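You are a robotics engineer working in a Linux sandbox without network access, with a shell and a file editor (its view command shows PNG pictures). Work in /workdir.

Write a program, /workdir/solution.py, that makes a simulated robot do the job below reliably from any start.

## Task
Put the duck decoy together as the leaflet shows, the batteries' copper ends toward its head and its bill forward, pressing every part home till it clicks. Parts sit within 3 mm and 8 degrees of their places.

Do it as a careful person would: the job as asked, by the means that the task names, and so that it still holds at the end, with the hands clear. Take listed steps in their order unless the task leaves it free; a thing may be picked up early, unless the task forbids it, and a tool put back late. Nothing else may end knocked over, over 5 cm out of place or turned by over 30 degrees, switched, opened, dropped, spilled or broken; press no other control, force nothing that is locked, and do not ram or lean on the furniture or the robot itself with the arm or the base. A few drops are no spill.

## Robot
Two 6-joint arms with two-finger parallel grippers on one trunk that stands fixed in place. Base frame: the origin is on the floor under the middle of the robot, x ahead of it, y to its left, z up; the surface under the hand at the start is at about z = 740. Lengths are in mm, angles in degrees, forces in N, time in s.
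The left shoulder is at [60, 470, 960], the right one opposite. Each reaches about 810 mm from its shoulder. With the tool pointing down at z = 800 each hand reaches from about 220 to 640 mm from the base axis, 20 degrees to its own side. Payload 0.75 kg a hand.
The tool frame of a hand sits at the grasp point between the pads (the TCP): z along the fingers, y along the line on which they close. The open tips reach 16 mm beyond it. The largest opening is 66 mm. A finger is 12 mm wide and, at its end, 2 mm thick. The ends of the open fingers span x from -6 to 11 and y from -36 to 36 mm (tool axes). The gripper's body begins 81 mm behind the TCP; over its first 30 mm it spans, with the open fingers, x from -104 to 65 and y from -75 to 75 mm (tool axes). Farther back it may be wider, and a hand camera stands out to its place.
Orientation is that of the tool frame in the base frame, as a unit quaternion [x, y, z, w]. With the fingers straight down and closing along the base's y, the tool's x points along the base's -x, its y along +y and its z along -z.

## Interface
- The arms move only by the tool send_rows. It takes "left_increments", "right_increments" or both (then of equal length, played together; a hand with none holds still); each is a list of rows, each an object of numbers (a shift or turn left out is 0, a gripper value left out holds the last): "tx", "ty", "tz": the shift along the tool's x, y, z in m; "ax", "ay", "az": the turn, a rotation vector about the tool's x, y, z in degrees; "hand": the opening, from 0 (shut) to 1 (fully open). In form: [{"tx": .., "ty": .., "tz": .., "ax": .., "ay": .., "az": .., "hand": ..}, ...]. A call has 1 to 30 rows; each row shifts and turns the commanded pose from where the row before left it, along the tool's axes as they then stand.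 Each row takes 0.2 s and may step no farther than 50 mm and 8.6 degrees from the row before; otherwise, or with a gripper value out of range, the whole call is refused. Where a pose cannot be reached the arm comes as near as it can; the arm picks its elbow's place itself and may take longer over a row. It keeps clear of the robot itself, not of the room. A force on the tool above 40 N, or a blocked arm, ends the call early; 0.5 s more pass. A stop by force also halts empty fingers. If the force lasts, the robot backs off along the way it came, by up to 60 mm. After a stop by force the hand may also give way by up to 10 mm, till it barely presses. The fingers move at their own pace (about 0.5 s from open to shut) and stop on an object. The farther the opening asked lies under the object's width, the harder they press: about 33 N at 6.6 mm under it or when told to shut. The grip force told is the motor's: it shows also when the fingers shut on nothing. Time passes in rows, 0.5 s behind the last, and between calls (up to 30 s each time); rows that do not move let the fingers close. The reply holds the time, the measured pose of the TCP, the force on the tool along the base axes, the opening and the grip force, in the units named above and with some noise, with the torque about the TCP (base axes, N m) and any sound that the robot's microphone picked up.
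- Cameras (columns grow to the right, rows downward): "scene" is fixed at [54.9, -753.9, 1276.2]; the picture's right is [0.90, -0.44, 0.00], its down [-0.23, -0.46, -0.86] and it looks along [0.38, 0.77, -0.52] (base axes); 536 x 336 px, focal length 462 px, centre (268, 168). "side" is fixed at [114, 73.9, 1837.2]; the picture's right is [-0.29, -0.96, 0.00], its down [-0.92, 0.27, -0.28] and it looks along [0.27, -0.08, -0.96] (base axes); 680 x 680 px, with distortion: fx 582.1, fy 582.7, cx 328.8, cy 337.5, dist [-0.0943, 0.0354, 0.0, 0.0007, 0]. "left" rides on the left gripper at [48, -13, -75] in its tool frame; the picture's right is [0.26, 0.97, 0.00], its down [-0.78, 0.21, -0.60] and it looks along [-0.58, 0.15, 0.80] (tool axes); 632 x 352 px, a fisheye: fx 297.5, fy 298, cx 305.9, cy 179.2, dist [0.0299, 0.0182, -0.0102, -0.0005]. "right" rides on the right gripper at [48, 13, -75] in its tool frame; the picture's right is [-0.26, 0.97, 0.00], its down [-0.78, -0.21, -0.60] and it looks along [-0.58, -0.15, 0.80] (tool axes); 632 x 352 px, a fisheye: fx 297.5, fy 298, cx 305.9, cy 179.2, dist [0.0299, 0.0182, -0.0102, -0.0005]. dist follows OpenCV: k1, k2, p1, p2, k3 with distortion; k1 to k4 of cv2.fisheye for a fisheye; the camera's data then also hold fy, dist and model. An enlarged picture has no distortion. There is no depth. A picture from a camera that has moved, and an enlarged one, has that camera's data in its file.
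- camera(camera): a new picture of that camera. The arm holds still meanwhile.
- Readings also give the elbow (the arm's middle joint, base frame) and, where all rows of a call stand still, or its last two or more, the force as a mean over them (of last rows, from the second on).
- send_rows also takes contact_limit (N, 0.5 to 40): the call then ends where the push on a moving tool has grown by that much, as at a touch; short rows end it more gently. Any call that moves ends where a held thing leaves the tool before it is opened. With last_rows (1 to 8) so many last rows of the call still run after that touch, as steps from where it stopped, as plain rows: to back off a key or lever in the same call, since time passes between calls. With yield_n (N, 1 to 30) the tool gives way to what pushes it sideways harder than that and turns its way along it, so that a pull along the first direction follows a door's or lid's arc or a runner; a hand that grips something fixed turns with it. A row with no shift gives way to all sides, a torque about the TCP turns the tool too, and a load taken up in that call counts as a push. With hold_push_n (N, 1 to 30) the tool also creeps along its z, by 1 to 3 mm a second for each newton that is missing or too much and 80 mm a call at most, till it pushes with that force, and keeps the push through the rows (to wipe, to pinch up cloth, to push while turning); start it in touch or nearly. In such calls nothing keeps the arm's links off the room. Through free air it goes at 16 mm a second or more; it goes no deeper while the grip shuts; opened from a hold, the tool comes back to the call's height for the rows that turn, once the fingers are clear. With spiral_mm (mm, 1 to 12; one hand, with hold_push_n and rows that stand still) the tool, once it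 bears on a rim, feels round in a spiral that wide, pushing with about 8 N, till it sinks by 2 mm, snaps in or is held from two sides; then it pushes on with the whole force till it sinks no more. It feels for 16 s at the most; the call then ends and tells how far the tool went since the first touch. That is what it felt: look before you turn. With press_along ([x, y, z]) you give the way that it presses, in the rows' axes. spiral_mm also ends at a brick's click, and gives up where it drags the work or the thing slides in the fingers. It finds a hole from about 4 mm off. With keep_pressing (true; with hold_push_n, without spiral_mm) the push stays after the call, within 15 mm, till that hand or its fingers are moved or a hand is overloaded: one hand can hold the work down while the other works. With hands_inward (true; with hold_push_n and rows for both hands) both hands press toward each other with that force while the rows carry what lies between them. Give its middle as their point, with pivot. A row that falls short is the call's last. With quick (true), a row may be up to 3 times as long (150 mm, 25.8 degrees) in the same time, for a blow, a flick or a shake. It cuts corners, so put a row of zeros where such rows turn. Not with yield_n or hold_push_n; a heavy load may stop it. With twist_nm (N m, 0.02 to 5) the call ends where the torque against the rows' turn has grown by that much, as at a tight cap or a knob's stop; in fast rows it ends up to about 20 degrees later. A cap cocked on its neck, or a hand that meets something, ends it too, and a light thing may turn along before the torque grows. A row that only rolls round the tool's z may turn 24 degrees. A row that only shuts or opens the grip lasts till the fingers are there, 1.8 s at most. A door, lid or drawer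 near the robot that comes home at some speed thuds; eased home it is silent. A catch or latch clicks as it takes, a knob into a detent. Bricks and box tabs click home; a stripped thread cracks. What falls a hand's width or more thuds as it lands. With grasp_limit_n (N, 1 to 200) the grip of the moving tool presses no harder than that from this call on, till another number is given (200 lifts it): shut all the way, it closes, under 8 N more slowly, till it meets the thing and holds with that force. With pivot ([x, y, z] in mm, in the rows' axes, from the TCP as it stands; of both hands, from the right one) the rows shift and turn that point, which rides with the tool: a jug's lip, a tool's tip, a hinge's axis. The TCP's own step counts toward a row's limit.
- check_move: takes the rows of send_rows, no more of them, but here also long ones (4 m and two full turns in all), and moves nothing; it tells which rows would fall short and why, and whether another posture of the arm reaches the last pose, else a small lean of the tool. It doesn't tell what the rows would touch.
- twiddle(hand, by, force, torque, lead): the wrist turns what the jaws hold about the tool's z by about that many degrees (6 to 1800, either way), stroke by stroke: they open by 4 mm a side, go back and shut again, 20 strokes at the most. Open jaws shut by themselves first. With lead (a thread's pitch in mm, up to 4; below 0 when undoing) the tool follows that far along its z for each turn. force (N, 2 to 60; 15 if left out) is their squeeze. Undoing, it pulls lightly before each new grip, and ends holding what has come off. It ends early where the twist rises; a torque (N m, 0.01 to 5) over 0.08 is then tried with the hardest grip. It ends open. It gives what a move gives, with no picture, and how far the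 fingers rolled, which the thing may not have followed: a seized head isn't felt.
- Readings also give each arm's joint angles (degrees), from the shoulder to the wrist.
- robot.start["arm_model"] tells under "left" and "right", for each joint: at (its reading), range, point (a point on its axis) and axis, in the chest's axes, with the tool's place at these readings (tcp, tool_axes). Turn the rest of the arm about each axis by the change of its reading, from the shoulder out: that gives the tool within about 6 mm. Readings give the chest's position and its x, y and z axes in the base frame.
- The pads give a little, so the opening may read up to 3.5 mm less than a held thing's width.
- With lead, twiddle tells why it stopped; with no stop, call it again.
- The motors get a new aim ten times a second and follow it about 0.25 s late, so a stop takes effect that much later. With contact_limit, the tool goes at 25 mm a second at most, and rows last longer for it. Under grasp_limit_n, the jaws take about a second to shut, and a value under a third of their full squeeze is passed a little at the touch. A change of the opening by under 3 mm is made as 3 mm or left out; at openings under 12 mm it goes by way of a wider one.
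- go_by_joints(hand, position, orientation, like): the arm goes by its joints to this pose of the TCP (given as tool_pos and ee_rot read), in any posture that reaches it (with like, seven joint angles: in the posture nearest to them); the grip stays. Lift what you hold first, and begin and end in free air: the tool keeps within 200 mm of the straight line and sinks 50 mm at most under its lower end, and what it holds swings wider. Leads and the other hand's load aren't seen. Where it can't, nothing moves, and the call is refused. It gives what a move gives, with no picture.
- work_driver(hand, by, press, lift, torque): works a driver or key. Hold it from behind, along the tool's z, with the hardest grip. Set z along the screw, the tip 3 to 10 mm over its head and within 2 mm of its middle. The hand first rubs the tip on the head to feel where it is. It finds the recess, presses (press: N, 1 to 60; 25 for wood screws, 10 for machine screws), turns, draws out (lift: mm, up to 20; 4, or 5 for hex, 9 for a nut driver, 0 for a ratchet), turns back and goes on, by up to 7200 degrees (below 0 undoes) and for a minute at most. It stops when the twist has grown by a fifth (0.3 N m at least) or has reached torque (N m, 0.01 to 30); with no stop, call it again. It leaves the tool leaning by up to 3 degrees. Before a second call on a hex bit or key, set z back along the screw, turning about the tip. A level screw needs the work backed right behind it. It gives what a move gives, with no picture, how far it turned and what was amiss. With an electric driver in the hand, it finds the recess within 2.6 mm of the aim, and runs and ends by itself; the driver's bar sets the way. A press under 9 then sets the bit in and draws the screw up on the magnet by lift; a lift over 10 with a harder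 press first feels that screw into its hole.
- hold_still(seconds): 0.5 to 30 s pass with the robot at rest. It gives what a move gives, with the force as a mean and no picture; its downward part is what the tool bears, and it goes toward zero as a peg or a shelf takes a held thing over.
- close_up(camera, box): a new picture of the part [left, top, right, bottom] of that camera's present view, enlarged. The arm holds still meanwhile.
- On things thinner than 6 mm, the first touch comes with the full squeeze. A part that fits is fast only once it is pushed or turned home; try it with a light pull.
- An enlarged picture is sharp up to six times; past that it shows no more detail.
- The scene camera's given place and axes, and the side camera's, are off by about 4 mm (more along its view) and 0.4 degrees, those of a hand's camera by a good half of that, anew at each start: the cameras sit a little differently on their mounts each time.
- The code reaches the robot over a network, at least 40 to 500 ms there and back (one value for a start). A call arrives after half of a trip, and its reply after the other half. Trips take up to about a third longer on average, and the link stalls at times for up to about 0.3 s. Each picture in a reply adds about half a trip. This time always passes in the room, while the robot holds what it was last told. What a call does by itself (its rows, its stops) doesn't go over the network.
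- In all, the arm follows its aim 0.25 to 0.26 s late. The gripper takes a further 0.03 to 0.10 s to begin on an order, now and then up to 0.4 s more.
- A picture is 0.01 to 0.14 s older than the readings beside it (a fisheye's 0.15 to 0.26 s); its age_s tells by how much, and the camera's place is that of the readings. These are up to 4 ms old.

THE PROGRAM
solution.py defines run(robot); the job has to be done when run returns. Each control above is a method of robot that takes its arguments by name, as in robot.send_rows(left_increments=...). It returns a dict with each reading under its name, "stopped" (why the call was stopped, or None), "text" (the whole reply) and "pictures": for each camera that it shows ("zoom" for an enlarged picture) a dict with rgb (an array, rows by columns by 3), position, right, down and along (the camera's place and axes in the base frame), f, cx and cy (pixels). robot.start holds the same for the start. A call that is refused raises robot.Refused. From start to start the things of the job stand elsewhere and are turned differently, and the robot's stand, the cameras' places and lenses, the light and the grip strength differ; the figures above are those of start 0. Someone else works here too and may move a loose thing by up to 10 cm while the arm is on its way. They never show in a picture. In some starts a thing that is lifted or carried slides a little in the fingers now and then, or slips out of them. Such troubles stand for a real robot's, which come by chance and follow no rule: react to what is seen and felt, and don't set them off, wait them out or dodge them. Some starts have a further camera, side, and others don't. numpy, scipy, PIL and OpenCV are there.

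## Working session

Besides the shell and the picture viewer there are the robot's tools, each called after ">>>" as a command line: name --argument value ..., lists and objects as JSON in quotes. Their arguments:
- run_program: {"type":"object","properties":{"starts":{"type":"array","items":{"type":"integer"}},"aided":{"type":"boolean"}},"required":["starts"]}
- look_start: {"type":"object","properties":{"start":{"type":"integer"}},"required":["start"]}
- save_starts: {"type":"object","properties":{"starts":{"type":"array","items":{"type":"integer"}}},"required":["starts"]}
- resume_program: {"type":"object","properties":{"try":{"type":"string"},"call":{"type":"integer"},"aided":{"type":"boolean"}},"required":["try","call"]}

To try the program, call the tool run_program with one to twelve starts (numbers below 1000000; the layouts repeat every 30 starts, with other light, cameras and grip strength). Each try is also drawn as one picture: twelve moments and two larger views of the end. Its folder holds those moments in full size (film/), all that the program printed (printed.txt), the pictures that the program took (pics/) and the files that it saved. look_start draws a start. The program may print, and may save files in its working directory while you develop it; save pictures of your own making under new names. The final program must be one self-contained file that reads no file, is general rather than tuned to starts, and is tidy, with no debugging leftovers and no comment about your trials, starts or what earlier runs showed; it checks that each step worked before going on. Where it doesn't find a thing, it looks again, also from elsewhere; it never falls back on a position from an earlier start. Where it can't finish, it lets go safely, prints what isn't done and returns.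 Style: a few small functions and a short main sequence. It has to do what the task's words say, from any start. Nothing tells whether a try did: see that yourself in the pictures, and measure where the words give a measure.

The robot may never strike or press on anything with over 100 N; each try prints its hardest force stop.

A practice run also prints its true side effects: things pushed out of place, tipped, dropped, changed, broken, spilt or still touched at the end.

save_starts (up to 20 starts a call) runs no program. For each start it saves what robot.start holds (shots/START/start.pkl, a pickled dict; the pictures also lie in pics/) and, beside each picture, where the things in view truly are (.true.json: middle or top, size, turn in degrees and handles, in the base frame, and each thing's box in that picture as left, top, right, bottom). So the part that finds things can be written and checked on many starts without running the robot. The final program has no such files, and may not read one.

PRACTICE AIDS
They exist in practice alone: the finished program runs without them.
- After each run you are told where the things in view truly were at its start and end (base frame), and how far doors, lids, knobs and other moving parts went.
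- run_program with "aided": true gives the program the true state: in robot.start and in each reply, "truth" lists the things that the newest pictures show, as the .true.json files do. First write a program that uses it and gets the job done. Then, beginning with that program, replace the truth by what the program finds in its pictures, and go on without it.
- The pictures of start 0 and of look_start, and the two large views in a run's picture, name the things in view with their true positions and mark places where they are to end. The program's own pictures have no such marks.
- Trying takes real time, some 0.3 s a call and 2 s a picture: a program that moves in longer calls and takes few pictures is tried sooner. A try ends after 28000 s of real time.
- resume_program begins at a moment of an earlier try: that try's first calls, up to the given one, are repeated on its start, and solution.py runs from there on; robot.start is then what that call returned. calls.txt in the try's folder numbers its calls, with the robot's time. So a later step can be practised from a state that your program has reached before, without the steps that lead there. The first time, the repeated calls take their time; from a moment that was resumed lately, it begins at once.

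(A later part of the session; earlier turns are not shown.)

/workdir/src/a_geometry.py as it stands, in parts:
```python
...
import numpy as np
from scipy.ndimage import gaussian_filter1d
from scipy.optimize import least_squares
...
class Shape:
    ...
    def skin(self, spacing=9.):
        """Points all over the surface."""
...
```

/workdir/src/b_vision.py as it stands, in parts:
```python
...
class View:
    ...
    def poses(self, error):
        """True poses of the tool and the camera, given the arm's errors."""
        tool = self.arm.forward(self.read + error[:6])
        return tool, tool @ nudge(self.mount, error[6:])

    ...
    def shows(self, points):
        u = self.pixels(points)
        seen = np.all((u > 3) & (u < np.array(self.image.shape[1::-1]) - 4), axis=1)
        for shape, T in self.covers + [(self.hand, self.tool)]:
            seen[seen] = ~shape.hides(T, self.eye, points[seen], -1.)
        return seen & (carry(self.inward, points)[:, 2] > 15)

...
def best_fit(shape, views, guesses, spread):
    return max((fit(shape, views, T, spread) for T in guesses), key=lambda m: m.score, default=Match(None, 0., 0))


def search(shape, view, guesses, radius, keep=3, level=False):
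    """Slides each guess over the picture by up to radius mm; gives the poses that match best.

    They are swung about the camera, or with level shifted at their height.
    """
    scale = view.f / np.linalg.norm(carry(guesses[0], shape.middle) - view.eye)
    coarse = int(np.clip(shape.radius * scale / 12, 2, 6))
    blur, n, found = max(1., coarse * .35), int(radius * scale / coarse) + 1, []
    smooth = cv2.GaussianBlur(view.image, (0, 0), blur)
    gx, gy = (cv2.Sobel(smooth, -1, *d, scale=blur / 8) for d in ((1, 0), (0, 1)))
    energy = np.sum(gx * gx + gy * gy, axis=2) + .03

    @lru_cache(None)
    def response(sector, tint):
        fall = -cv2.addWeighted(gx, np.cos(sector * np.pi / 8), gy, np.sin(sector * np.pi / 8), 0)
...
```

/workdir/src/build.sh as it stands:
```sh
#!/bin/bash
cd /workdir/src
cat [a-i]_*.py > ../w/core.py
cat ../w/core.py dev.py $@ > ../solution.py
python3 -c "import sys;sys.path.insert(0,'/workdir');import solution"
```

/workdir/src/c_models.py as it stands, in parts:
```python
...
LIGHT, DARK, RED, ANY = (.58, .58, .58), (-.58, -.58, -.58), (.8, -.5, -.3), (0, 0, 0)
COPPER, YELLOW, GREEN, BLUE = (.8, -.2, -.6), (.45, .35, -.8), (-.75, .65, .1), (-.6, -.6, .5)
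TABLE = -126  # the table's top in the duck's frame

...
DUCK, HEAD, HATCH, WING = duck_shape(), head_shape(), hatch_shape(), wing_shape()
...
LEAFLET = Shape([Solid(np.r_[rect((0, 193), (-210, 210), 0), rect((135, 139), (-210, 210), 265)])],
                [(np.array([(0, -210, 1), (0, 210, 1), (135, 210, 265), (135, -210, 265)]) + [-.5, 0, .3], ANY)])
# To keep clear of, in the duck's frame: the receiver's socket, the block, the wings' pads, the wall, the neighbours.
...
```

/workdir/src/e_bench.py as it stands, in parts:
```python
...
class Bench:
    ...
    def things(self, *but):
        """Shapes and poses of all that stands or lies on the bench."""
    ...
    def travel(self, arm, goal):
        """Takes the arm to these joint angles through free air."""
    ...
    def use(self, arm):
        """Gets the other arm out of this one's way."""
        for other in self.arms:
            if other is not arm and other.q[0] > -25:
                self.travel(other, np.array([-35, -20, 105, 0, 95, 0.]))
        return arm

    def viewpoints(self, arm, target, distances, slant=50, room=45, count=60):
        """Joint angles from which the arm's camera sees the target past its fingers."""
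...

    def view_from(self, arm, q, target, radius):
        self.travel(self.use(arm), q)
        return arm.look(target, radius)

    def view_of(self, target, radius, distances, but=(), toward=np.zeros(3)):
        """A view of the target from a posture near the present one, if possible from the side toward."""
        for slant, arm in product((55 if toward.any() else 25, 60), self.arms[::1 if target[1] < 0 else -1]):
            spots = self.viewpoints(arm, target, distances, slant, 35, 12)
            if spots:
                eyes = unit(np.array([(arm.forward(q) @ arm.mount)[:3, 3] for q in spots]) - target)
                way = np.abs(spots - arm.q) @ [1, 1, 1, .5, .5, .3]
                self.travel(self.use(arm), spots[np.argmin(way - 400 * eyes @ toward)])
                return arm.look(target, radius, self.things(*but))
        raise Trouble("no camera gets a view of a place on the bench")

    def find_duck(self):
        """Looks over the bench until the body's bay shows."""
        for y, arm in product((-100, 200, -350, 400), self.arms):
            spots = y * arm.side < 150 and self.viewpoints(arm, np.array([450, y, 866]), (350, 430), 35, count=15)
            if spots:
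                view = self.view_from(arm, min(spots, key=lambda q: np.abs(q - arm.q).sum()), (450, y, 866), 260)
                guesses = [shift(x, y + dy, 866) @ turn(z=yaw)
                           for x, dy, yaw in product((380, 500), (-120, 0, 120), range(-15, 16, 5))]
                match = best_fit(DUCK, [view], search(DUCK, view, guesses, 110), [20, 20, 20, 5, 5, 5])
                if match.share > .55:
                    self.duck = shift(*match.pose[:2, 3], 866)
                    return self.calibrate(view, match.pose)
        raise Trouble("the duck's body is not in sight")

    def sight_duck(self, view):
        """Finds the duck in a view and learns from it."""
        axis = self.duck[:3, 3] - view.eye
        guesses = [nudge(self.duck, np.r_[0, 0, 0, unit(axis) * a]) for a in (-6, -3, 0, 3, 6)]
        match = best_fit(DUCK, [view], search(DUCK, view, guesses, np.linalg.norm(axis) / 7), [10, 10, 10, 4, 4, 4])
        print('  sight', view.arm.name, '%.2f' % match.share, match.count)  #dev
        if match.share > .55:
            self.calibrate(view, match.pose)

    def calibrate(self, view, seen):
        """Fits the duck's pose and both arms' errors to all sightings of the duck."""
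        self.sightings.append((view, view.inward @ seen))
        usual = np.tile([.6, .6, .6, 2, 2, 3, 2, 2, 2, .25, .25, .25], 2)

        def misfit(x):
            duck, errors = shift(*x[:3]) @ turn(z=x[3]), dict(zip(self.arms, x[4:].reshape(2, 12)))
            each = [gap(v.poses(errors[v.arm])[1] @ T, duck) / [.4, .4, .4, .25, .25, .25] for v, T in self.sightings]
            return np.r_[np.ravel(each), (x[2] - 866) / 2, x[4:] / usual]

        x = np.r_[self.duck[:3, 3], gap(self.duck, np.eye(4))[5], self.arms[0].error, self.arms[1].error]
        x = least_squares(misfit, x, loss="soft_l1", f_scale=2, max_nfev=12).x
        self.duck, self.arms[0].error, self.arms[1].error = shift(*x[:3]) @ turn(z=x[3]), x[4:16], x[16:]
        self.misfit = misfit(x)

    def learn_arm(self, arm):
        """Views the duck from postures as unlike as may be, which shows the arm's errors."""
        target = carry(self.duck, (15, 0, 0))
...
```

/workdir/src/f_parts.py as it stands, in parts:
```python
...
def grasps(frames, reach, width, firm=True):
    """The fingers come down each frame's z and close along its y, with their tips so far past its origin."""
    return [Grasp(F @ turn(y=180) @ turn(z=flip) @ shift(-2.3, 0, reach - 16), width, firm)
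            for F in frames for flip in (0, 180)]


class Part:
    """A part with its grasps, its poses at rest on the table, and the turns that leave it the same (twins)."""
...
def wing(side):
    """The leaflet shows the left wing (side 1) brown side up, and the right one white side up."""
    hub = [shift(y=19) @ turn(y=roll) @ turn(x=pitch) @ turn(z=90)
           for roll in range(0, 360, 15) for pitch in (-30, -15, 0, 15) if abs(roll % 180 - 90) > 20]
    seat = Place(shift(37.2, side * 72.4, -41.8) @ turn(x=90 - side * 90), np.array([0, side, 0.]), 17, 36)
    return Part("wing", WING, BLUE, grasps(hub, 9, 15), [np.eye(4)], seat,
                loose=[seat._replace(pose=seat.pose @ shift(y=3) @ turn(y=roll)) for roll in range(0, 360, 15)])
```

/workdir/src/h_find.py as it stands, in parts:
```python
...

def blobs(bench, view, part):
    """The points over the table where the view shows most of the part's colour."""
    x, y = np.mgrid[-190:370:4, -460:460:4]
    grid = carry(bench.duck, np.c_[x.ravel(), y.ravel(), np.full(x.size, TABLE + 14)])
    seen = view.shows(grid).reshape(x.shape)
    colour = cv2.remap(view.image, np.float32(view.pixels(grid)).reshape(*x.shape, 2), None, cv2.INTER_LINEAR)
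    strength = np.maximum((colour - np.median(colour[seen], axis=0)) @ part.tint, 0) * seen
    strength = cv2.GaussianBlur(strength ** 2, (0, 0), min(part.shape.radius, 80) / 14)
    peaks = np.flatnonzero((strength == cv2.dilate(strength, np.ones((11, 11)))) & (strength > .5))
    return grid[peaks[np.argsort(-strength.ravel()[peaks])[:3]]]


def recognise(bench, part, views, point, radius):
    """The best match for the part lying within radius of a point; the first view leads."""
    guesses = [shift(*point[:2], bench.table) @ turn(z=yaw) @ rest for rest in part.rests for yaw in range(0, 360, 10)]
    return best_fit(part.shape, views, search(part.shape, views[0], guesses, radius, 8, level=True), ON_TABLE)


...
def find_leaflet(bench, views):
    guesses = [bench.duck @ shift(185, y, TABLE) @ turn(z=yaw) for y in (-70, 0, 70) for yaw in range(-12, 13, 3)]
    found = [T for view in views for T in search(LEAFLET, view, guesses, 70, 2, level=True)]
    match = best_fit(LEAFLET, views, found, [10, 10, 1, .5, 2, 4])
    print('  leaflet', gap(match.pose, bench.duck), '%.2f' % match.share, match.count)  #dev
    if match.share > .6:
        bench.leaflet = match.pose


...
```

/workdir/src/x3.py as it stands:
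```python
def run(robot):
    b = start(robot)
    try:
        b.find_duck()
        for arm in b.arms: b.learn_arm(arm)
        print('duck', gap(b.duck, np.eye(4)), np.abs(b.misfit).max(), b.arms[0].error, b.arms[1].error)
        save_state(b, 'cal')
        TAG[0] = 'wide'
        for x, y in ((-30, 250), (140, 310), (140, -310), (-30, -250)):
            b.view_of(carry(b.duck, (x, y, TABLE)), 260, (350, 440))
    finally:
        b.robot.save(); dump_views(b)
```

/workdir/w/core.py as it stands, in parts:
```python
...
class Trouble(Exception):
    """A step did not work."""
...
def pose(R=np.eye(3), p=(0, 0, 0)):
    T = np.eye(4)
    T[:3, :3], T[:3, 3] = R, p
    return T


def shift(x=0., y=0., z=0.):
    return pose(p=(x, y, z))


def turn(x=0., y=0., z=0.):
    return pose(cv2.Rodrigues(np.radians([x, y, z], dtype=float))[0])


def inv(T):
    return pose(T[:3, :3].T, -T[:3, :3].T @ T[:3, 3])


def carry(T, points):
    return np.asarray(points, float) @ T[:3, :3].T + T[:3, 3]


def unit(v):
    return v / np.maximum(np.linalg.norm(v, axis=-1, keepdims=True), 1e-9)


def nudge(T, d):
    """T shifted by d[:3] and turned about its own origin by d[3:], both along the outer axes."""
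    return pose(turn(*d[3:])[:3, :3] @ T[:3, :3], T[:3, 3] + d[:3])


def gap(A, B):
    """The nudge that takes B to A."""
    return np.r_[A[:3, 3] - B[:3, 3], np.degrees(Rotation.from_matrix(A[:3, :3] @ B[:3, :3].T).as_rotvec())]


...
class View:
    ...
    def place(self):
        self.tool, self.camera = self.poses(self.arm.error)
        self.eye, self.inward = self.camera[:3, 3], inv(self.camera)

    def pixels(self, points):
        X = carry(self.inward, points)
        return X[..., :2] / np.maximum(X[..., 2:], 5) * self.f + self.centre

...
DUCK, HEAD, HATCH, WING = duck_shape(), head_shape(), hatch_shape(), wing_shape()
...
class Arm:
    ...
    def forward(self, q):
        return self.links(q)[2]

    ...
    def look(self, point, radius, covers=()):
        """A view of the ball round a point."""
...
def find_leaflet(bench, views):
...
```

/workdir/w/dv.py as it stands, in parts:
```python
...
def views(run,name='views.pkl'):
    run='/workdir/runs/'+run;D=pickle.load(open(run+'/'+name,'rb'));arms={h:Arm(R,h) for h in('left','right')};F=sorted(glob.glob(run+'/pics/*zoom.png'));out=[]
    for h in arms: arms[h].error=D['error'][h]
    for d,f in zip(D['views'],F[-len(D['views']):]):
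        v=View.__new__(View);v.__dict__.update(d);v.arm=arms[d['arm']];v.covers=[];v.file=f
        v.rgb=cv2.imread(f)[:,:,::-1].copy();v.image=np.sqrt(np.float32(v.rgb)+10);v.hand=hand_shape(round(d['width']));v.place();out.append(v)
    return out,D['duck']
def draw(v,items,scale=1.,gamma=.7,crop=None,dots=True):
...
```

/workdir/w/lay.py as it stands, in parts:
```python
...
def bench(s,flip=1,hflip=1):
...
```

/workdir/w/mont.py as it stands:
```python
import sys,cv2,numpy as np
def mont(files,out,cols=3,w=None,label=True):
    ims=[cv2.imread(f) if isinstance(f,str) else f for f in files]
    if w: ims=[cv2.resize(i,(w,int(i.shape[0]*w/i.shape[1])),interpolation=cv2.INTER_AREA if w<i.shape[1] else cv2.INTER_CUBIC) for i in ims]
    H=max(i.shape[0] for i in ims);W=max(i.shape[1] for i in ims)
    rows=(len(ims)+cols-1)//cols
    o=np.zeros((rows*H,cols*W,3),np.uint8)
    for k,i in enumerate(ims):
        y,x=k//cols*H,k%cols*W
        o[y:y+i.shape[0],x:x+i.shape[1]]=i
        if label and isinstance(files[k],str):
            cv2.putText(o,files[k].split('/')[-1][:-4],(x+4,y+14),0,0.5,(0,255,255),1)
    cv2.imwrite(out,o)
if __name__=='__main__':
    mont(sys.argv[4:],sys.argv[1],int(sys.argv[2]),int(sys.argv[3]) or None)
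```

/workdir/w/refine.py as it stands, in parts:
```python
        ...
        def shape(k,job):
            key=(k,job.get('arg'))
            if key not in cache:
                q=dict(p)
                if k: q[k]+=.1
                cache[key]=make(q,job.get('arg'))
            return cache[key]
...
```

```bash
cd /workdir/src; python3 - <<'E'
s=open('e_bench.py').read()
a=s.index('    def find_duck(self):')
s=s[:a]+'''    def find_duck(self):
        """Looks over the bench until the body's bay shows."""
        guesses = [shift(x, y, RIM) @ turn(z=yaw)
                   for x, y, yaw in product((380, 450, 520), range(-320, 401, 60), range(-9, 10, 3))]
        for y, arm in product((0, -200, 200, 0, -350, 350), self.arms):
            target = np.array([450, y, RIM])
            spots = y * arm.side < 150 and self.viewpoints(arm, target, (350, 430), 35, count=15)
            if spots:
                view = self.view_from(arm, min(spots, key=lambda q: np.abs(q - arm.q).sum()), target, 260)
                shown = [T for T in guesses if view.shows(T[None, :3, 3])[0]]
                match = best_fit(DUCK, [view], search(DUCK, view, shown, 70, 8), [20, 20, 20, 5, 5, 5])
                print('  first', arm.name, y, '%.2f' % match.share, match.count)  #dev
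                if match.share > .78 and match.count > 170:
                    self.duck, self.sightings = shift(*match.pose[:2, 3], RIM), [(view, view.inward @ match.pose)]
                    return self.calibrate()
        raise Trouble("the duck's body is not in sight")

    def sight_duck(self, view):
        """Finds the duck in a view and learns from it."""
        axis = self.duck[:3, 3] - view.eye
        guesses = [nudge(self.duck, np.r_[axis * k, unit(axis) * a]) for k in (0, -.06, .06) for a in range(-9, 10, 3)]
        found = [self.duck] + search(DUCK, view, guesses, np.linalg.norm(axis) / 6, 4)
        match = best_fit(DUCK, [view], found, [10, 10, 10, 4, 4, 4])
        print('  sight', view.arm.name, '%.2f' % match.share, match.count)  #dev
        if match.share > .72:
            self.sightings.append((view, view.inward @ match.pose))
            self.calibrate()

    def calibrate(self):
        """Fits the duck's pose and both arms' errors to all sightings of the duck."""
        usual = np.tile([.6, .6, .6, 2, 2, 3, 2, 2, 2, .25, .25, .25], 2)

        def misfit(x):
            duck, errors = shift(*x[:3]) @ turn(z=x[3]), dict(zip(self.arms, x[4:].reshape(2, 12)))
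            each = [gap(v.poses(errors[v.arm])[1] @ T, duck) / [.4, .4, .4, .25, .25, .25] for v, T in self.sightings]
            return np.r_[np.ravel(each), (x[2] - RIM) / 2, x[4:] / usual]

        x = np.r_[self.duck[:3, 3], gap(self.duck, np.eye(4))[5], self.arms[0].error, self.arms[1].error]
        x = least_squares(misfit, x, loss="soft_l1", f_scale=2, max_nfev=20).x
        self.duck, self.arms[0].error, self.arms[1].error = shift(*x[:3]) @ turn(z=x[3]), x[4:16], x[16:]
        off = np.abs(misfit(x)[:6 * len(self.sightings)]).reshape(-1, 6).max(1)
        self.misfit = off  #dev
        if len(off) > 5 and off.max() > 6:
            print('  dropped', off)  #dev
            del self.sightings[off.argmax()]
            self.calibrate()

    def learn_arm(self, arm):
        """Views the duck from postures as unlike as may be, which shows the arm's errors."""
        chosen, target = [arm.q], carry(self.duck, (15, 0, 0))
        for count, distances, slant in ((7, (190, 330), 50), (3, (190, 330), 50), (5, (300, 450), 65)):
            spots = self.viewpoints(arm, target, distances, slant, count=120)
            for _ in range(count if spots else 0):
                chosen.append(max(spots, key=lambda q: np.linalg.norm((chosen - q) * [3, 2, 2, 1, 2, .5], axis=1).min()))
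            for q in sorted(chosen[-count:] if spots else [], key=lambda q: q[3]):
                self.sight_duck(self.view_from(arm, q, target, 110))
            if sum(view.arm is arm for view, _ in self.sightings) >= 7:
                return
        raise Trouble(f"the {arm.name} hand's camera does not make out the duck")
'''
a=s.index('    def view_of(');b=s.index('    def find_duck(')
s=s[:a]+'''    def view_of(self, target, radius, distances, but=(), toward=np.zeros(3)):
        """A view of the target from a posture near the present one, if possible from the side toward; or None."""
        for slant, arm in product((55 if toward.any() else 25, 60), self.arms[::1 if target[1] < 0 else -1]):
            spots = self.viewpoints(arm, target, distances, slant, 35, 12)
            if spots:
                eyes = unit(np.array([(arm.forward(q) @ arm.mount)[:3, 3] for q in spots]) - target)
                way = np.abs(spots - arm.q) @ [1, 1, 1, .5, .5, .3]
                return self.view_from(arm, spots[np.argmin(way - 400 * eyes @ toward)], target, radius, self.things(*but))

'''+s[b:]
s=s.replace('''    def view_from(self, arm, q, target, radius):
        self.travel(self.use(arm), q)
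        return arm.look(target, radius)''','''    def view_from(self, arm, q, target, radius, covers=()):
        self.travel(self.use(arm), q)
        return arm.look(target, radius, covers)''')
open('e_bench.py','w').write(s)
s=open('c_models.py').read()
s=s.replace("TABLE = -126  # the table's top in the duck's frame","RIM, TABLE = 866, -126  # the height of the bay's rim over the floor, and the table's top in the duck's frame")
open('c_models.py','w').write(s)
s=open('b_vision.py').read()
s=s.replace('''    scale = view.f / np.linalg.norm(carry(guesses[0], shape.middle) - view.eye)
''','''    if not guesses:
        return []
    scale = view.f / np.linalg.norm(carry(guesses[len(guesses) // 2], shape.middle) - view.eye)
''')
open('b_vision.py','w').write(s)
E
./build.sh x3.py; cd ../w; export OMP_NUM_THREADS=1 OPENBLAS_NUM_THREADS=1; cat > c3.py <<'E'
from lay import *
from mont import mont
ims=[]
for s in map(int,sys.argv[1:]):
    V,duck=views(f'019_start{s}');b=bench(s);V=[v for v in V if v.tag=='wide'];true=b.leaflet.copy();true=inv(b.duck)@true
    b.duck=duck;b.leaflet=None
    for v in V: v.covers=[(DUCK,duck)]
    t=time.time();find_leaflet(b,V);print(s,'true',gap(true,np.eye(4)),'%.1fs'%(time.time()-t))
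    for v in V: ims.append(draw(v,[(LEAFLET,b.leaflet if b.leaflet is not None else duck@true)]))
mont(ims,'a.png',4,480)
E
python3 c3.py 1 4 7 8
```

```text
  leaflet [ 191.7     1.69 -124.55   -0.38   -0.97   -2.36] 0.82 326
1 true [ 193.56   10.37 -126.      0.      0.     -2.  ] 0.7s
  leaflet [ 181.95   54.46 -123.36   -0.73   -2.99    2.37] 0.87 326
4 true [ 193.56   16.63 -126.      0.      0.      2.  ] 0.7s
  leaflet [ 162.4    73.91 -123.07    0.12    2.23    6.54] 0.93 347
7 true [ 159.03   72.91 -126.      0.      0.      6.  ] 0.7s
  leaflet [ 200.1    -1.46 -124.43   -1.69    3.87   -3.43] 0.83 307
8 true [ 208.5    0.  -126.     0.     0.     0. ] 0.6s
```

View /workdir/w/a.png

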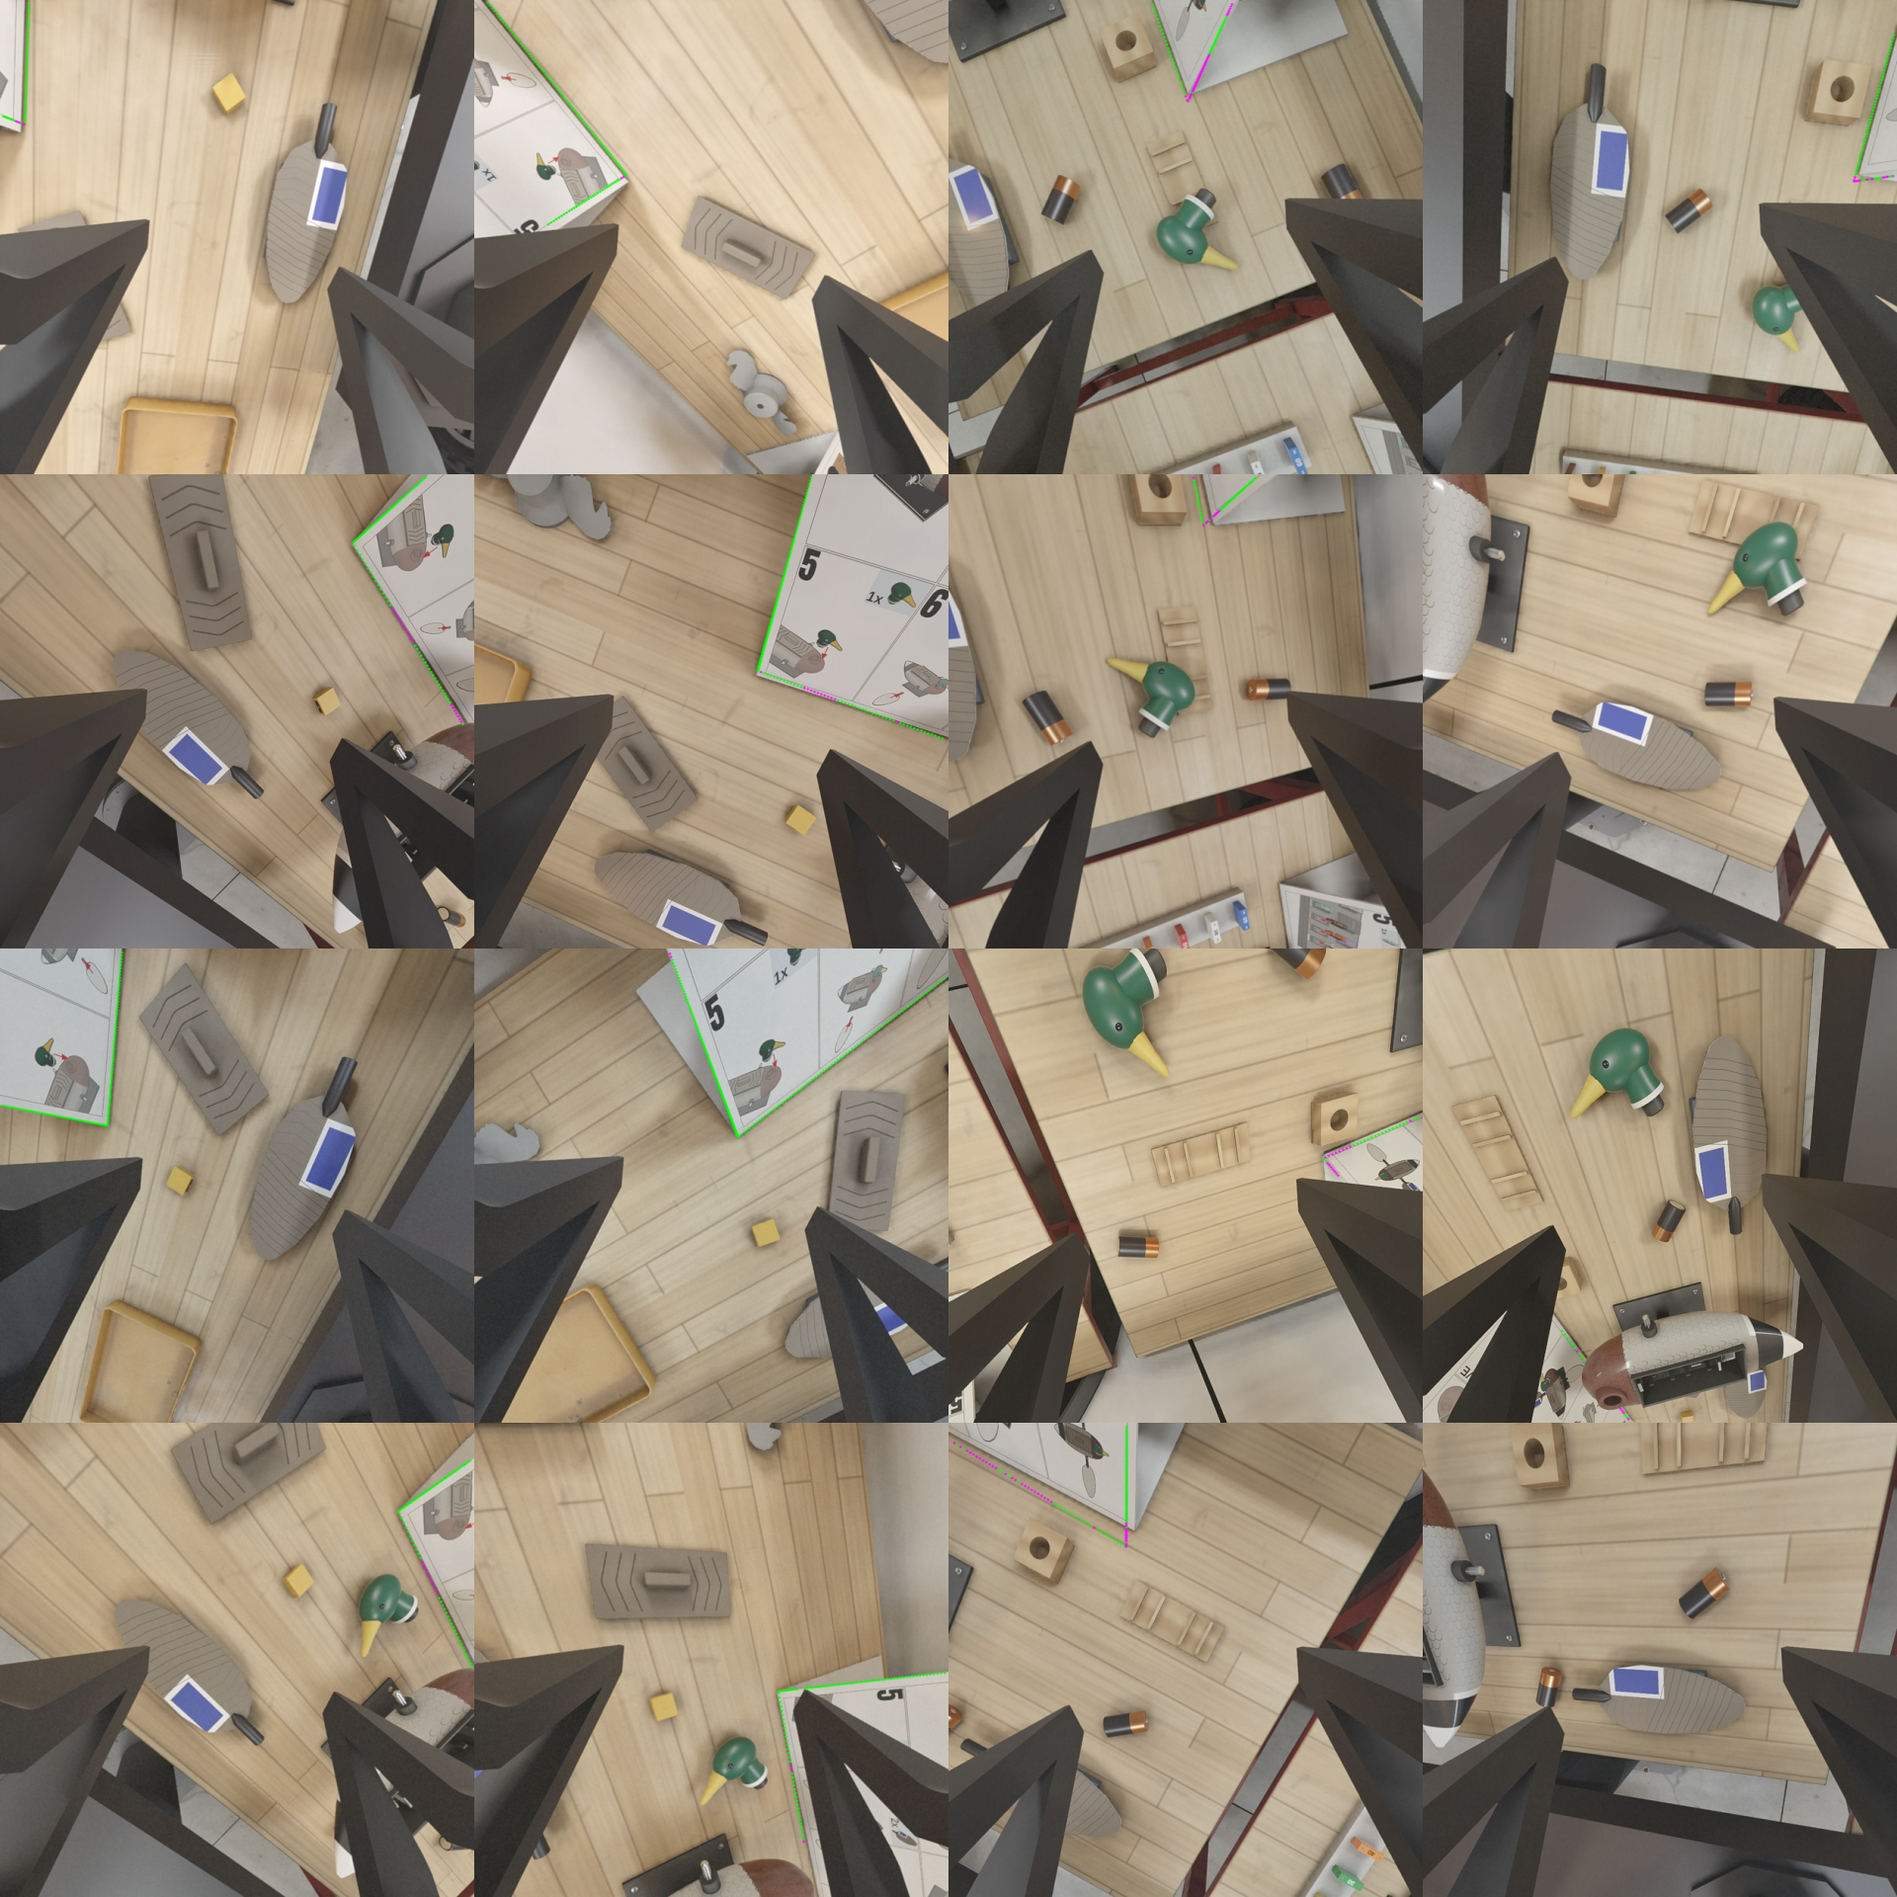

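```bash
cd /workdir/src; python3 - <<'E'
s=open('c_models.py').read()
s=s.replace("COPPER, YELLOW, GREEN, BLUE = (.8, -.2, -.6), (.45, .35, -.8), (-.75, .65, .1), (-.6, -.6, .5)","COPPER, YELLOW, GREEN, BLUE = (.8, -.2, -.6), (.45, .35, -.8), (-.75, .65, .1), (-.6, -.6, .5)\nPAPER = (-.6, -.1, .8)")
s=s.replace("+ [-.5, 0, .3], ANY)])","+ [-.5, 0, .3], PAPER)])")
open('c_models.py','w').write(s)
s=open('h_find.py').read()
s=s.replace("[10, 10, 1, .5, 2, 4])","[10, 10, 1, .2, .3, 4])")
open('h_find.py','w').write(s)
E
./build.sh x3.py; cd ../w; export OMP_NUM_THREADS=1 OPENBLAS_NUM_THREADS=1; python3 c3.py 1 4 7 8 3 9 15 28 29 
cat > c4.py <<'E'
from lay import *
for s in map(int,sys.argv[1:]):
    V,duck=views(f'019_start{s}');b=bench(s);V=[v for v in V if v.tag=='wide']
    true=[duck@inv(b.duck)@p.place.pose for p in b.parts];b.duck=duck;b.leaflet=None
    for v in V: v.covers=[(DUCK,duck)]
    find_leaflet(b,V)
    for p in b.parts: p.place=None
    for k in (0,2,3,4,5):
        p=b.parts[k];out=[]
        for v in V:
            v.covers=b.things();o=[]
            for pt in blobs(b,v,p):
                m=recognise(b,p,[v],pt,10+p.shape.radius/2)
                d=min(np.linalg.norm((carry(T,q.shape.middle)-(carry(m.pose,p.shape.middle) if m.count else pt))[:2]) for T,q in zip(true,b.parts) if q.name==p.name)
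                o.append(('*' if d<15 else '')+'%.2f/%d'%(m.share,m.count))
            out.append(' '.join(o))
        print(s,'%-8s'%p.name,' | '.join('%-30s'%o for o in out),flush=True)
E
python3 c4.py 1 4 7 8 28 > l1.txt & python3 c4.py 3 9 15 29 > l2.txt; wait; cat l1.txt l2.txt | grep -v leaflet
```

```text
  leaflet [ 195.38    9.85 -124.48   -0.02    0.01   -2.26] 0.78 309
1 true [ 193.56   10.37 -126.      0.      0.     -2.  ] 0.4s
  leaflet [ 186.31   54.5  -123.52    0.37    0.21    5.21] 0.83 327
4 true [ 193.56   16.63 -126.      0.      0.      2.  ] 0.4s
  leaflet [ 161.61   74.15 -124.19    0.      0.19    5.96] 0.80 351
7 true [ 159.03   72.91 -126.      0.      0.      6.  ] 0.4s
  leaflet [ 209.09   -0.26 -127.36   -0.26    0.14    0.27] 0.76 287
8 true [ 208.5    0.  -126.     0.     0.     0. ] 0.4s
  leaflet [ 209.73    4.14 -127.1    -0.02    0.32    0.05] 0.62 302
3 true [ 193.56   16.63 -126.      0.      0.      2.  ] 0.4s
  leaflet [ 208.47    0.29 -126.64   -0.07    0.2    -0.8 ] 0.53 295
9 true [ 193.56   16.63 -126.      0.      0.      2.  ] 0.4s
  leaflet [ 163.82    8.91 -125.76   -0.03   -0.02    8.59] 0.33 264
15 true [ 160.44   33.57 -126.      0.      0.      8.  ] 0.3s
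  leaflet [ 190.41   88.23 -124.64    0.06    0.06    0.66] 0.58 346
28 true [ 191.51   96.32 -126.      0.      0.      1.  ] 0.4s
  leaflet [ 200.72  -31.45 -128.4     0.17    0.72   -0.2 ] 0.75 293
29 true [ 199.5  -28.  -126.     0.     0.     0. ] 0.3s
1 battery  0.43/51 0.42/53 0.38/69        | 0.41/44 0.70/10 0.57/21        | 0.57/7 0.56/43 *0.89/57        | 0.55/44 0.48/44 0.33/55       
1 receiver *0.88/41                       |                                | 0.47/34 0.51/37                | 0.80/15 0.41/34               
1 hatch    0.29/260 0.40/192 0.50/165     | *0.99/272 0.67/42 0.65/80      | 0.46/107 0.36/308 0.37/161     | 0.53/90 0.34/168 0.38/204     
1 head                                    |                                | *0.87/99                       | 0.62/8                        
1 wing     0.62/124 0.50/171 *0.96/156    | 0.54/128 0.68/25 0.91/33       | 0.69/35 0.41/147 0.66/53       | 0.88/16 0.54/74 0.56/114      
4 battery  0.75/8 0.49/41 0.49/59         | 0.73/30 0.43/44 0.45/49        | 0.56/18 0.49/37 *1.00/53       | 0.44/43 0.55/11 0.50/42       
4 receiver *0.91/32                       | *0.87/31                       | 0.42/38 0.65/31 0.34/38        | 0.38/40 0.38/34               
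4 hatch    0.70/40 *0.99/339 0.37/226     | *1.00/231 0.42/154 0.25/12     | 0.39/87 0.37/87 0.34/290       | 0.50/136 0.26/80 0.39/387     
4 head                                    |                                | *0.86/102                      | 0.45/126                      
4 wing     0.64/53 0.56/179 *0.93/149     | 0.49/138 *0.98/143 *0.98/142   | 0.47/181 1.00/10 0.54/52       | 0.74/34 0.39/109 0.84/32      
7 battery  0.48/56 0.52/23 0.62/47        | 0.43/58 0.23/39 0.50/10        | 0.48/31 0.62/26 0.44/48        | 1.00/1 0.49/47 *0.96/47       
7 receiver *1.00/32                       | *0.88/33                       | 0.50/42 0.52/31 0.50/32        | *0.91/11 0.42/40 0.43/30      
7 hatch    0.43/211 0.36/368 *0.99/340    | *0.99/293 0.41/88 0.46/94      | 0.40/251 0.53/132 0.40/275     | 0.47/79 0.47/57 0.40/226      
7 head                                    |                                | 0.35/97                        | 0.27/108                      
7 wing     0.62/138 0.50/164 0.53/128     | 0.48/85 0.58/72 0.82/38        | 0.62/115 0.46/101 0.71/42      | 0.65/26 0.39/173 0.40/30      
8 battery  0.73/11 0.43/53 0.51/41        | 0.00/0 0.61/23 0.37/41         | 0.47/45 0.61/31 *1.00/44       | 0.53/17 *0.92/52 0.48/42      
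8 receiver 0.47/32 *0.86/36               | *0.85/34 0.53/32               | 0.38/32 0.57/21                | 0.48/31 0.38/39               
8 hatch    0.56/50 0.42/264 0.49/146      | 0.56/97 0.38/239 *0.99/335     | 0.43/178 0.44/159 0.35/287     | 0.42/153 0.53/198 0.30/294    
8 head     *0.87/93                       | *0.92/85                       |                                |                               
8 wing     0.57/83 0.44/119 *0.88/130     | 0.83/36 0.43/102 0.41/183      | 0.82/39 0.80/40 0.52/156       | 0.83/23 *0.88/103 0.61/82     
28 battery  0.49/65 0.68/38 0.49/39        | 0.57/40 0.59/39 0.52/52        | 0.53/57 0.42/62 *0.98/49       | 0.62/8 0.59/37 *0.98/61       
28 receiver *0.79/19                       |                                | 0.38/32                        | 0.55/33 0.39/38               
28 hatch    0.41/219 *0.95/248 0.45/207    | 0.67/52 *0.98/265 0.44/93      | 0.51/61 0.54/213 0.38/237      | 0.59/82 0.40/215 0.41/277     
28 head                                    |                                |                                | *0.94/93                      
28 wing     0.58/154 0.45/129 *0.63/161    | 0.60/48 0.61/66 0.68/53        | 0.80/20 0.58/105 0.44/71       | 0.84/37 0.53/148 *0.93/100    
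3 battery  0.58/12 0.53/40 0.58/26        | 1.00/1 0.72/29 0.52/44         | 0.50/34 *0.90/58 0.56/32       | *0.92/60 0.49/47 0.50/20      
3 receiver *0.91/33                       | *0.88/40                       | 0.45/42 0.71/24 0.33/39        | 0.45/33 0.51/39 0.41/37       
3 hatch    0.55/60 0.53/139 *0.99/195     | 0.48/48 0.58/96 0.75/185       | 0.47/73 0.38/356 0.34/373      | 0.53/117 0.40/310 0.42/313    
3 head                                    |                                | *0.97/123                      | *0.98/97                      
3 wing     0.54/100 0.57/104 0.65/40      | 0.88/26 0.52/44 0.75/53        | 0.36/194 0.65/31 0.45/29       | 0.67/57 0.38/143 0.42/167     
9 battery  0.53/57 0.36/70 0.45/29        | 0.36/58 0.65/31 0.50/42        | 0.43/61 *0.61/66 0.47/38       | 0.53/40 0.44/45 0.60/20       
9 receiver                                |                                | 0.50/30 0.43/51 0.56/34        | 0.43/37 0.31/39               
9 hatch    0.44/174 *0.98/371 0.46/176    | *1.00/271 0.45/152 0.46/151    | 0.41/288 0.41/136 0.37/185     | 0.32/181 0.49/65 0.46/140     
9 head                                    |                                | *0.68/78 0.33/57               | *0.68/92                      
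9 wing     0.68/102 0.44/134 *0.99/140    | 0.51/92 0.74/61 0.64/100       | 0.62/64 0.69/42 0.49/84        | 0.67/39 *0.95/116 0.44/9      
15 battery  0.40/15 0.44/66 0.40/42        | 0.75/20 0.41/64 0.52/23        | 0.59/34 0.67/39 0.46/41        | 0.46/50 0.46/63 0.70/23       
15 receiver *1.00/29                       | *0.86/37                       | 0.45/38 0.29/31                | 0.40/35 0.35/34               
15 hatch    0.49/148 0.38/226 *0.99/277    | 0.45/121 *1.00/356 0.56/172    | 0.37/46 0.38/96 0.35/189       | 0.49/106 0.38/327 0.39/319    
15 head                                    |                                | *0.44/50                       | *0.97/110                     
15 wing     0.77/30 *0.93/189 0.45/129     | 0.54/46 0.48/171 0.72/72       | 0.63/51 0.56/52 0.49/69        | 0.58/111 0.95/20 0.54/125     
29 battery  0.20/5 0.39/54 0.41/63         | 0.48/29 0.36/66 0.39/62        | 0.60/20 0.54/37 *0.91/66       | 0.50/42 0.58/12 *0.98/58      
29 receiver *0.94/34                       | *0.88/33                       | 0.41/29 0.48/46 0.26/35        | 0.50/46 0.44/39               
29 hatch    0.43/168 0.31/285 0.35/187     | 0.36/286 *0.96/341 0.32/164    | 0.44/80 0.44/303 0.49/152      | 0.42/127 0.54/166 0.73/44     
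29 head                                    |                                | *0.97/96                       | *0.98/162                     
29 wing     0.85/13 0.51/150 0.41/137      | 0.80/15 0.38/161 0.80/30       | 0.51/171 0.80/30 0.41/150      | 0.69/52 0.68/31 0.43/146      
```

```bash
cd /workdir/src; python3 - <<'E'
s=open('h_find.py').read()
a=s.index('def blobs(');b=s.index('def recognise(')
s=s[:a]+'''def table_grid(bench):
    x, y = np.mgrid[-200:380:4, -450:480:4]
    return carry(bench.duck, np.stack([x, y, 0 * x + TABLE + 14], axis=-1))


def blobs(bench, view, part):
    """The points over the table where the view shows a patch of the part's colour and size."""
    grid = table_grid(bench)
    seen = cv2.erode(np.uint8(view.shows(grid.reshape(-1, 3))).reshape(grid.shape[:2]), np.ones((3, 3))) > 0
    if not seen.any():
        return []
    colour = np.log(cv2.remap(view.image, np.float32(view.pixels(grid)), None, cv2.INTER_LINEAR) + 1)
    strength = np.maximum((colour - np.median(colour[seen], axis=0)) @ part.tint, 0) * seen
    xx, xy, yy = (gaussian_filter(strength, part.shape.radius / 12, order=d) for d in ((2, 0), (1, 1), (0, 2)))
    roundness = -(xx + yy) - np.hypot(xx - yy, 2 * xy)
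    peaks = (roundness == cv2.dilate(roundness, np.ones((11, 11)))) & (roundness > roundness.max() / 5)
    return grid[peaks][np.argsort(-roundness[peaks])[:4]]


'''+s[b:]
open('h_find.py','w').write(s)
s=open('a_geometry.py').read()
s=s.replace("from scipy.ndimage import gaussian_filter1d","from scipy.ndimage import gaussian_filter, gaussian_filter1d")
open('a_geometry.py','w').write(s)
s=open('f_parts.py').read()
s=s.replace('Part("wing", WING, BLUE, grasps(hub, 9, 15), [np.eye(4)]','Part("wing", WING, PAPER, grasps(hub, 9, 15), [np.eye(4), turn(y=180)]')
open('f_parts.py','w').write(s)
E
./build.sh x3.py; cd ../w; export OMP_NUM_THREADS=1 OPENBLAS_NUM_THREADS=1; cat > c4.py <<'E'
from lay import *
from mont import mont
ims=[]
for s in map(int,sys.argv[2:]):
    V,duck=views(f'019_start{s}');b=bench(s);V=[v for v in V if v.tag=='wide']
    true=[duck@inv(b.duck)@p.place.pose for p in b.parts];b.duck=duck;b.leaflet=None
    for v in V: v.covers=[(DUCK,duck)]
    find_leaflet(b,V)
    for p in b.parts: p.place=None
    for k in (0,2,3,4,5):
        p=b.parts[k];out=[]
        for v in V:
            v.covers=b.things();o=[];hit=[]
            TT=[T for T,q in zip(true,b.parts) if q.name==p.name]
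            for pt in blobs(b,v,p):
                m=recognise(b,p,[v],pt,10+p.shape.radius/2)
                d=[np.linalg.norm((carry(T,p.shape.middle)-(carry(m.pose,p.shape.middle) if m.count else pt))[:2]) for T in TT]
                vis=v.shows(carry(m.pose,p.shape.skin())).mean() if m.count else 0
                if min(d)<15: hit.append(np.argmin(d))
                if vis>.6 or min(d)<15: o.append(('*' if min(d)<15 else '')+'%.2f/%d'%(m.share,m.count))
            for j,T in enumerate(TT):
                if j not in hit and v.shows(carry(T,p.shape.skin())).mean()>.7: o.append('MISS');ims.append(draw(v,[(p.shape,T)]))
            out.append(' '.join(o))
        print(s,'%-8s'%p.name,' | '.join('%-34s'%o for o in out),flush=True)
if ims: mont(ims,sys.argv[1],4,480)
E
python3 c4.py a.png 1 4 7 8  > l1.txt & python3 c4.py b.png 3 28 15 29 > l2.txt; wait; cat l1.txt l2.txt | grep -v leaflet
```

```text
1 battery  0.38/47 0.29/59 0.43/51 0.44/36    | 0.47/53 0.38/52                    | *0.89/57 *0.88/25 *0.88/25         | 0.31/65 0.33/58 *0.89/54          
1 receiver *0.88/41 0.32/44 0.39/38           | 0.38/42                            | 0.51/37 0.47/34                    | 0.47/34                           
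1 hatch    0.56/252 0.44/222                  | *0.99/272                          | 0.38/300 0.30/224                  | 0.35/203 0.38/264 0.37/226        
1 head     0.21/91                            | 0.22/91 0.25/76                    | 0.32/99 MISS                       |                                   
1 wing     0.51/140 0.61/97 0.62/132 MISS     | 0.57/100 0.49/139                  | 0.52/124                           | 0.64/67 0.64/94 *0.93/167         
4 battery  0.47/49 0.32/50 0.53/45            | 0.50/44 0.61/33                    | *1.00/53 *1.00/41 0.51/47 0.49/47  | *0.94/51 0.58/31 0.45/56          
4 receiver *0.94/32 0.31/29                   | *0.87/31                           | 0.39/38 0.35/31 0.42/38            | 0.40/35 0.49/41                   
4 hatch    0.41/233 *0.99/339                 | *1.00/230                          | 0.35/289 0.31/214 0.34/139 0.47/201 | 0.34/393 0.27/342                 
4 head     0.34/90                            | 0.21/70 0.34/95                    | *0.86/102                          | 0.45/126 MISS                     
4 wing     *0.95/149 0.57/180 0.49/82         | *0.98/143 0.68/59 0.56/84          | 0.41/115                           | 0.48/88 *0.92/141                 
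7 battery  0.48/56                            | 0.48/44 0.43/58                    | *0.90/48 0.34/68 0.36/55           | 0.38/34 *0.96/47 0.64/28 0.48/61  
7 receiver *1.00/32                           | *0.88/33                           | 0.48/31 0.50/32 0.50/42            | *0.91/11 0.40/30 0.47/40          
7 hatch    0.41/348 MISS                      | *0.99/293 0.46/199 0.38/294        | 0.40/277 0.42/251                  | 0.34/376 0.38/235 0.35/159        
7 head     0.28/115 0.27/73 0.43/88 0.26/108  | 0.20/93                            | MISS                               | 0.27/108 MISS                     
7 wing     0.67/81 0.60/95 0.67/126 MISS      | 0.56/104 0.65/77 0.63/93 0.60/105  | 0.60/127                           | 0.62/102 0.65/69 MISS             
8 battery  0.51/41 0.42/53 0.45/51            | 0.44/41 0.53/40                    | *1.00/44                           | *0.92/52 *0.97/38                 
8 receiver 0.47/32 *0.86/36                   | 0.48/31 *0.85/34 0.40/35           | 0.38/32                            | 0.36/39 0.48/31                   
8 hatch    0.41/264 0.45/231 MISS             | 0.39/205 *0.99/335                 | 0.38/290                           | 0.31/304 0.48/170 0.52/198        
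8 head     0.31/88 MISS                       | *0.92/85                           |                                    | 0.22/99 0.30/63                   
8 wing     0.60/70 *0.95/136                  | 0.60/77 0.48/124                   | 0.63/102 0.64/95                   | *0.85/108                         
3 battery  0.43/53                            | 0.42/53 0.54/41                    | *0.91/58 0.45/62 *0.97/63 0.31/67  | *0.92/60 0.50/48 0.51/47 *0.96/52 
3 receiver *0.91/33 0.19/36                   | *0.88/40 0.48/31                   | 0.38/40 0.45/42                    | 0.49/39 0.38/37 0.45/33           
3 hatch    0.39/179 MISS                      | 0.75/189 0.50/125 0.28/320         | 0.42/353 0.32/390 0.39/337 0.56/115 | 0.42/309 0.42/313                 
3 head     0.32/73 0.25/103                   |                                    | *0.31/124                          | *0.97/97                          
3 wing     *0.98/179 0.67/84 0.63/128         | 0.60/110 0.64/97                   | 0.49/137 0.59/120                  | 0.55/110 0.63/99 *0.93/120        
28 battery  0.52/65 0.46/46                    | 0.51/35 0.38/42 0.37/59 0.52/52    | 0.51/37 0.55/38 *0.98/49           | 0.52/54 0.53/47 *0.98/61          
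28 receiver *0.79/19                           | 0.45/33 0.45/33 0.47/34            | 0.41/32 0.60/30 0.61/33            | 0.35/37 0.55/33 0.55/33           
28 hatch    *0.95/248 0.43/223 0.41/245        | *0.97/265 0.46/266 *0.97/265       | 0.38/239                           | 0.40/212 0.40/324                 
28 head     0.28/119 0.32/76                   |                                    | *0.94/35 0.29/55                   | *0.84/94                          
28 wing     0.54/142 0.52/97 MISS              |                                    | 0.64/107 *0.88/86 0.59/74          | 0.63/111 *0.93/101                
15 battery  0.43/42                            | 0.47/38 0.37/51                    | *0.90/62 0.31/55 *0.94/48          | 0.43/60 0.48/63 *0.90/52          
15 receiver *1.00/29 0.45/44                   | *0.86/37 0.27/37 0.42/43           | 0.27/30 0.45/38 0.42/31 0.63/35    | 0.43/30 0.35/34                   
15 hatch    *0.99/277                          | *1.00/356 0.56/171                 | 0.38/338 0.47/231                  | 0.42/342                          
15 head     0.25/89 0.25/100                   | 0.28/121                           | *0.52/56                           | *0.97/110                         
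15 wing     0.59/117 0.75/63 0.59/94 MISS      | 0.57/111 0.60/126 0.57/121         | 0.67/123 0.62/121                  | 0.66/134 0.65/107 MISS            
29 battery  0.40/58 0.40/57                    | 0.32/62 0.31/55 0.39/62            | *0.91/66 0.57/46 *1.00/47 *1.00/47 | *0.95/60                          
29 receiver *0.94/34 0.23/26 0.38/24           | *0.85/34                           | 0.50/46 0.49/35 0.44/36            | 0.46/39 0.43/46                   
29 hatch    0.24/299 *0.99/260                 | 0.37/283 *0.96/341 0.49/197        | 0.40/354 0.42/306 0.54/181         | 0.34/338 0.36/272 0.54/206        
29 head     0.29/82 0.15/71                    | 0.22/114 0.22/98                   | 0.54/94 MISS                       | *0.97/160                         
29 wing     0.46/105 MISS                      | 0.48/104 0.44/138                  | 0.61/121 0.60/111                  | MISS                              
```

```bash
cd /workdir/w; export OMP_NUM_THREADS=1 OPENBLAS_NUM_THREADS=1; cat > c5.py <<'E'
from lay import *
from mont import mont
ims=[]
for s,j,k in ((1,2,4),(4,3,4),(7,3,4),(8,0,4),(1,0,5),(7,0,5),(15,3,5),(7,0,3),(8,0,3)):
    V,duck=views(f'019_start{s}');b=bench(s);V=[v for v in V if v.tag=='wide']
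    true=[duck@inv(b.duck)@p.place.pose for p in b.parts];b.duck=duck;b.leaflet=None
    for v in V: v.covers=[(DUCK,duck)]
    find_leaflet(b,V)
    for p in b.parts: p.place=None
    v=V[j];p=b.parts[k];v.covers=b.things();B=blobs(b,v,p)
    M=[recognise(b,p,[v],pt,10+p.shape.radius/2) for pt in B]
    im=draw(v,[(p.shape,m.pose) for m in M if m.count])
    for n,pt in enumerate(B): cv2.putText(im,str(n),tuple(v.pixels(pt).astype(int).tolist()),0,.8,(0,0,255),2)
    ims.append(im)
mont(ims,'a.png',3,600)
E
python3 c5.py >/dev/null
```

```text
(no output)
```

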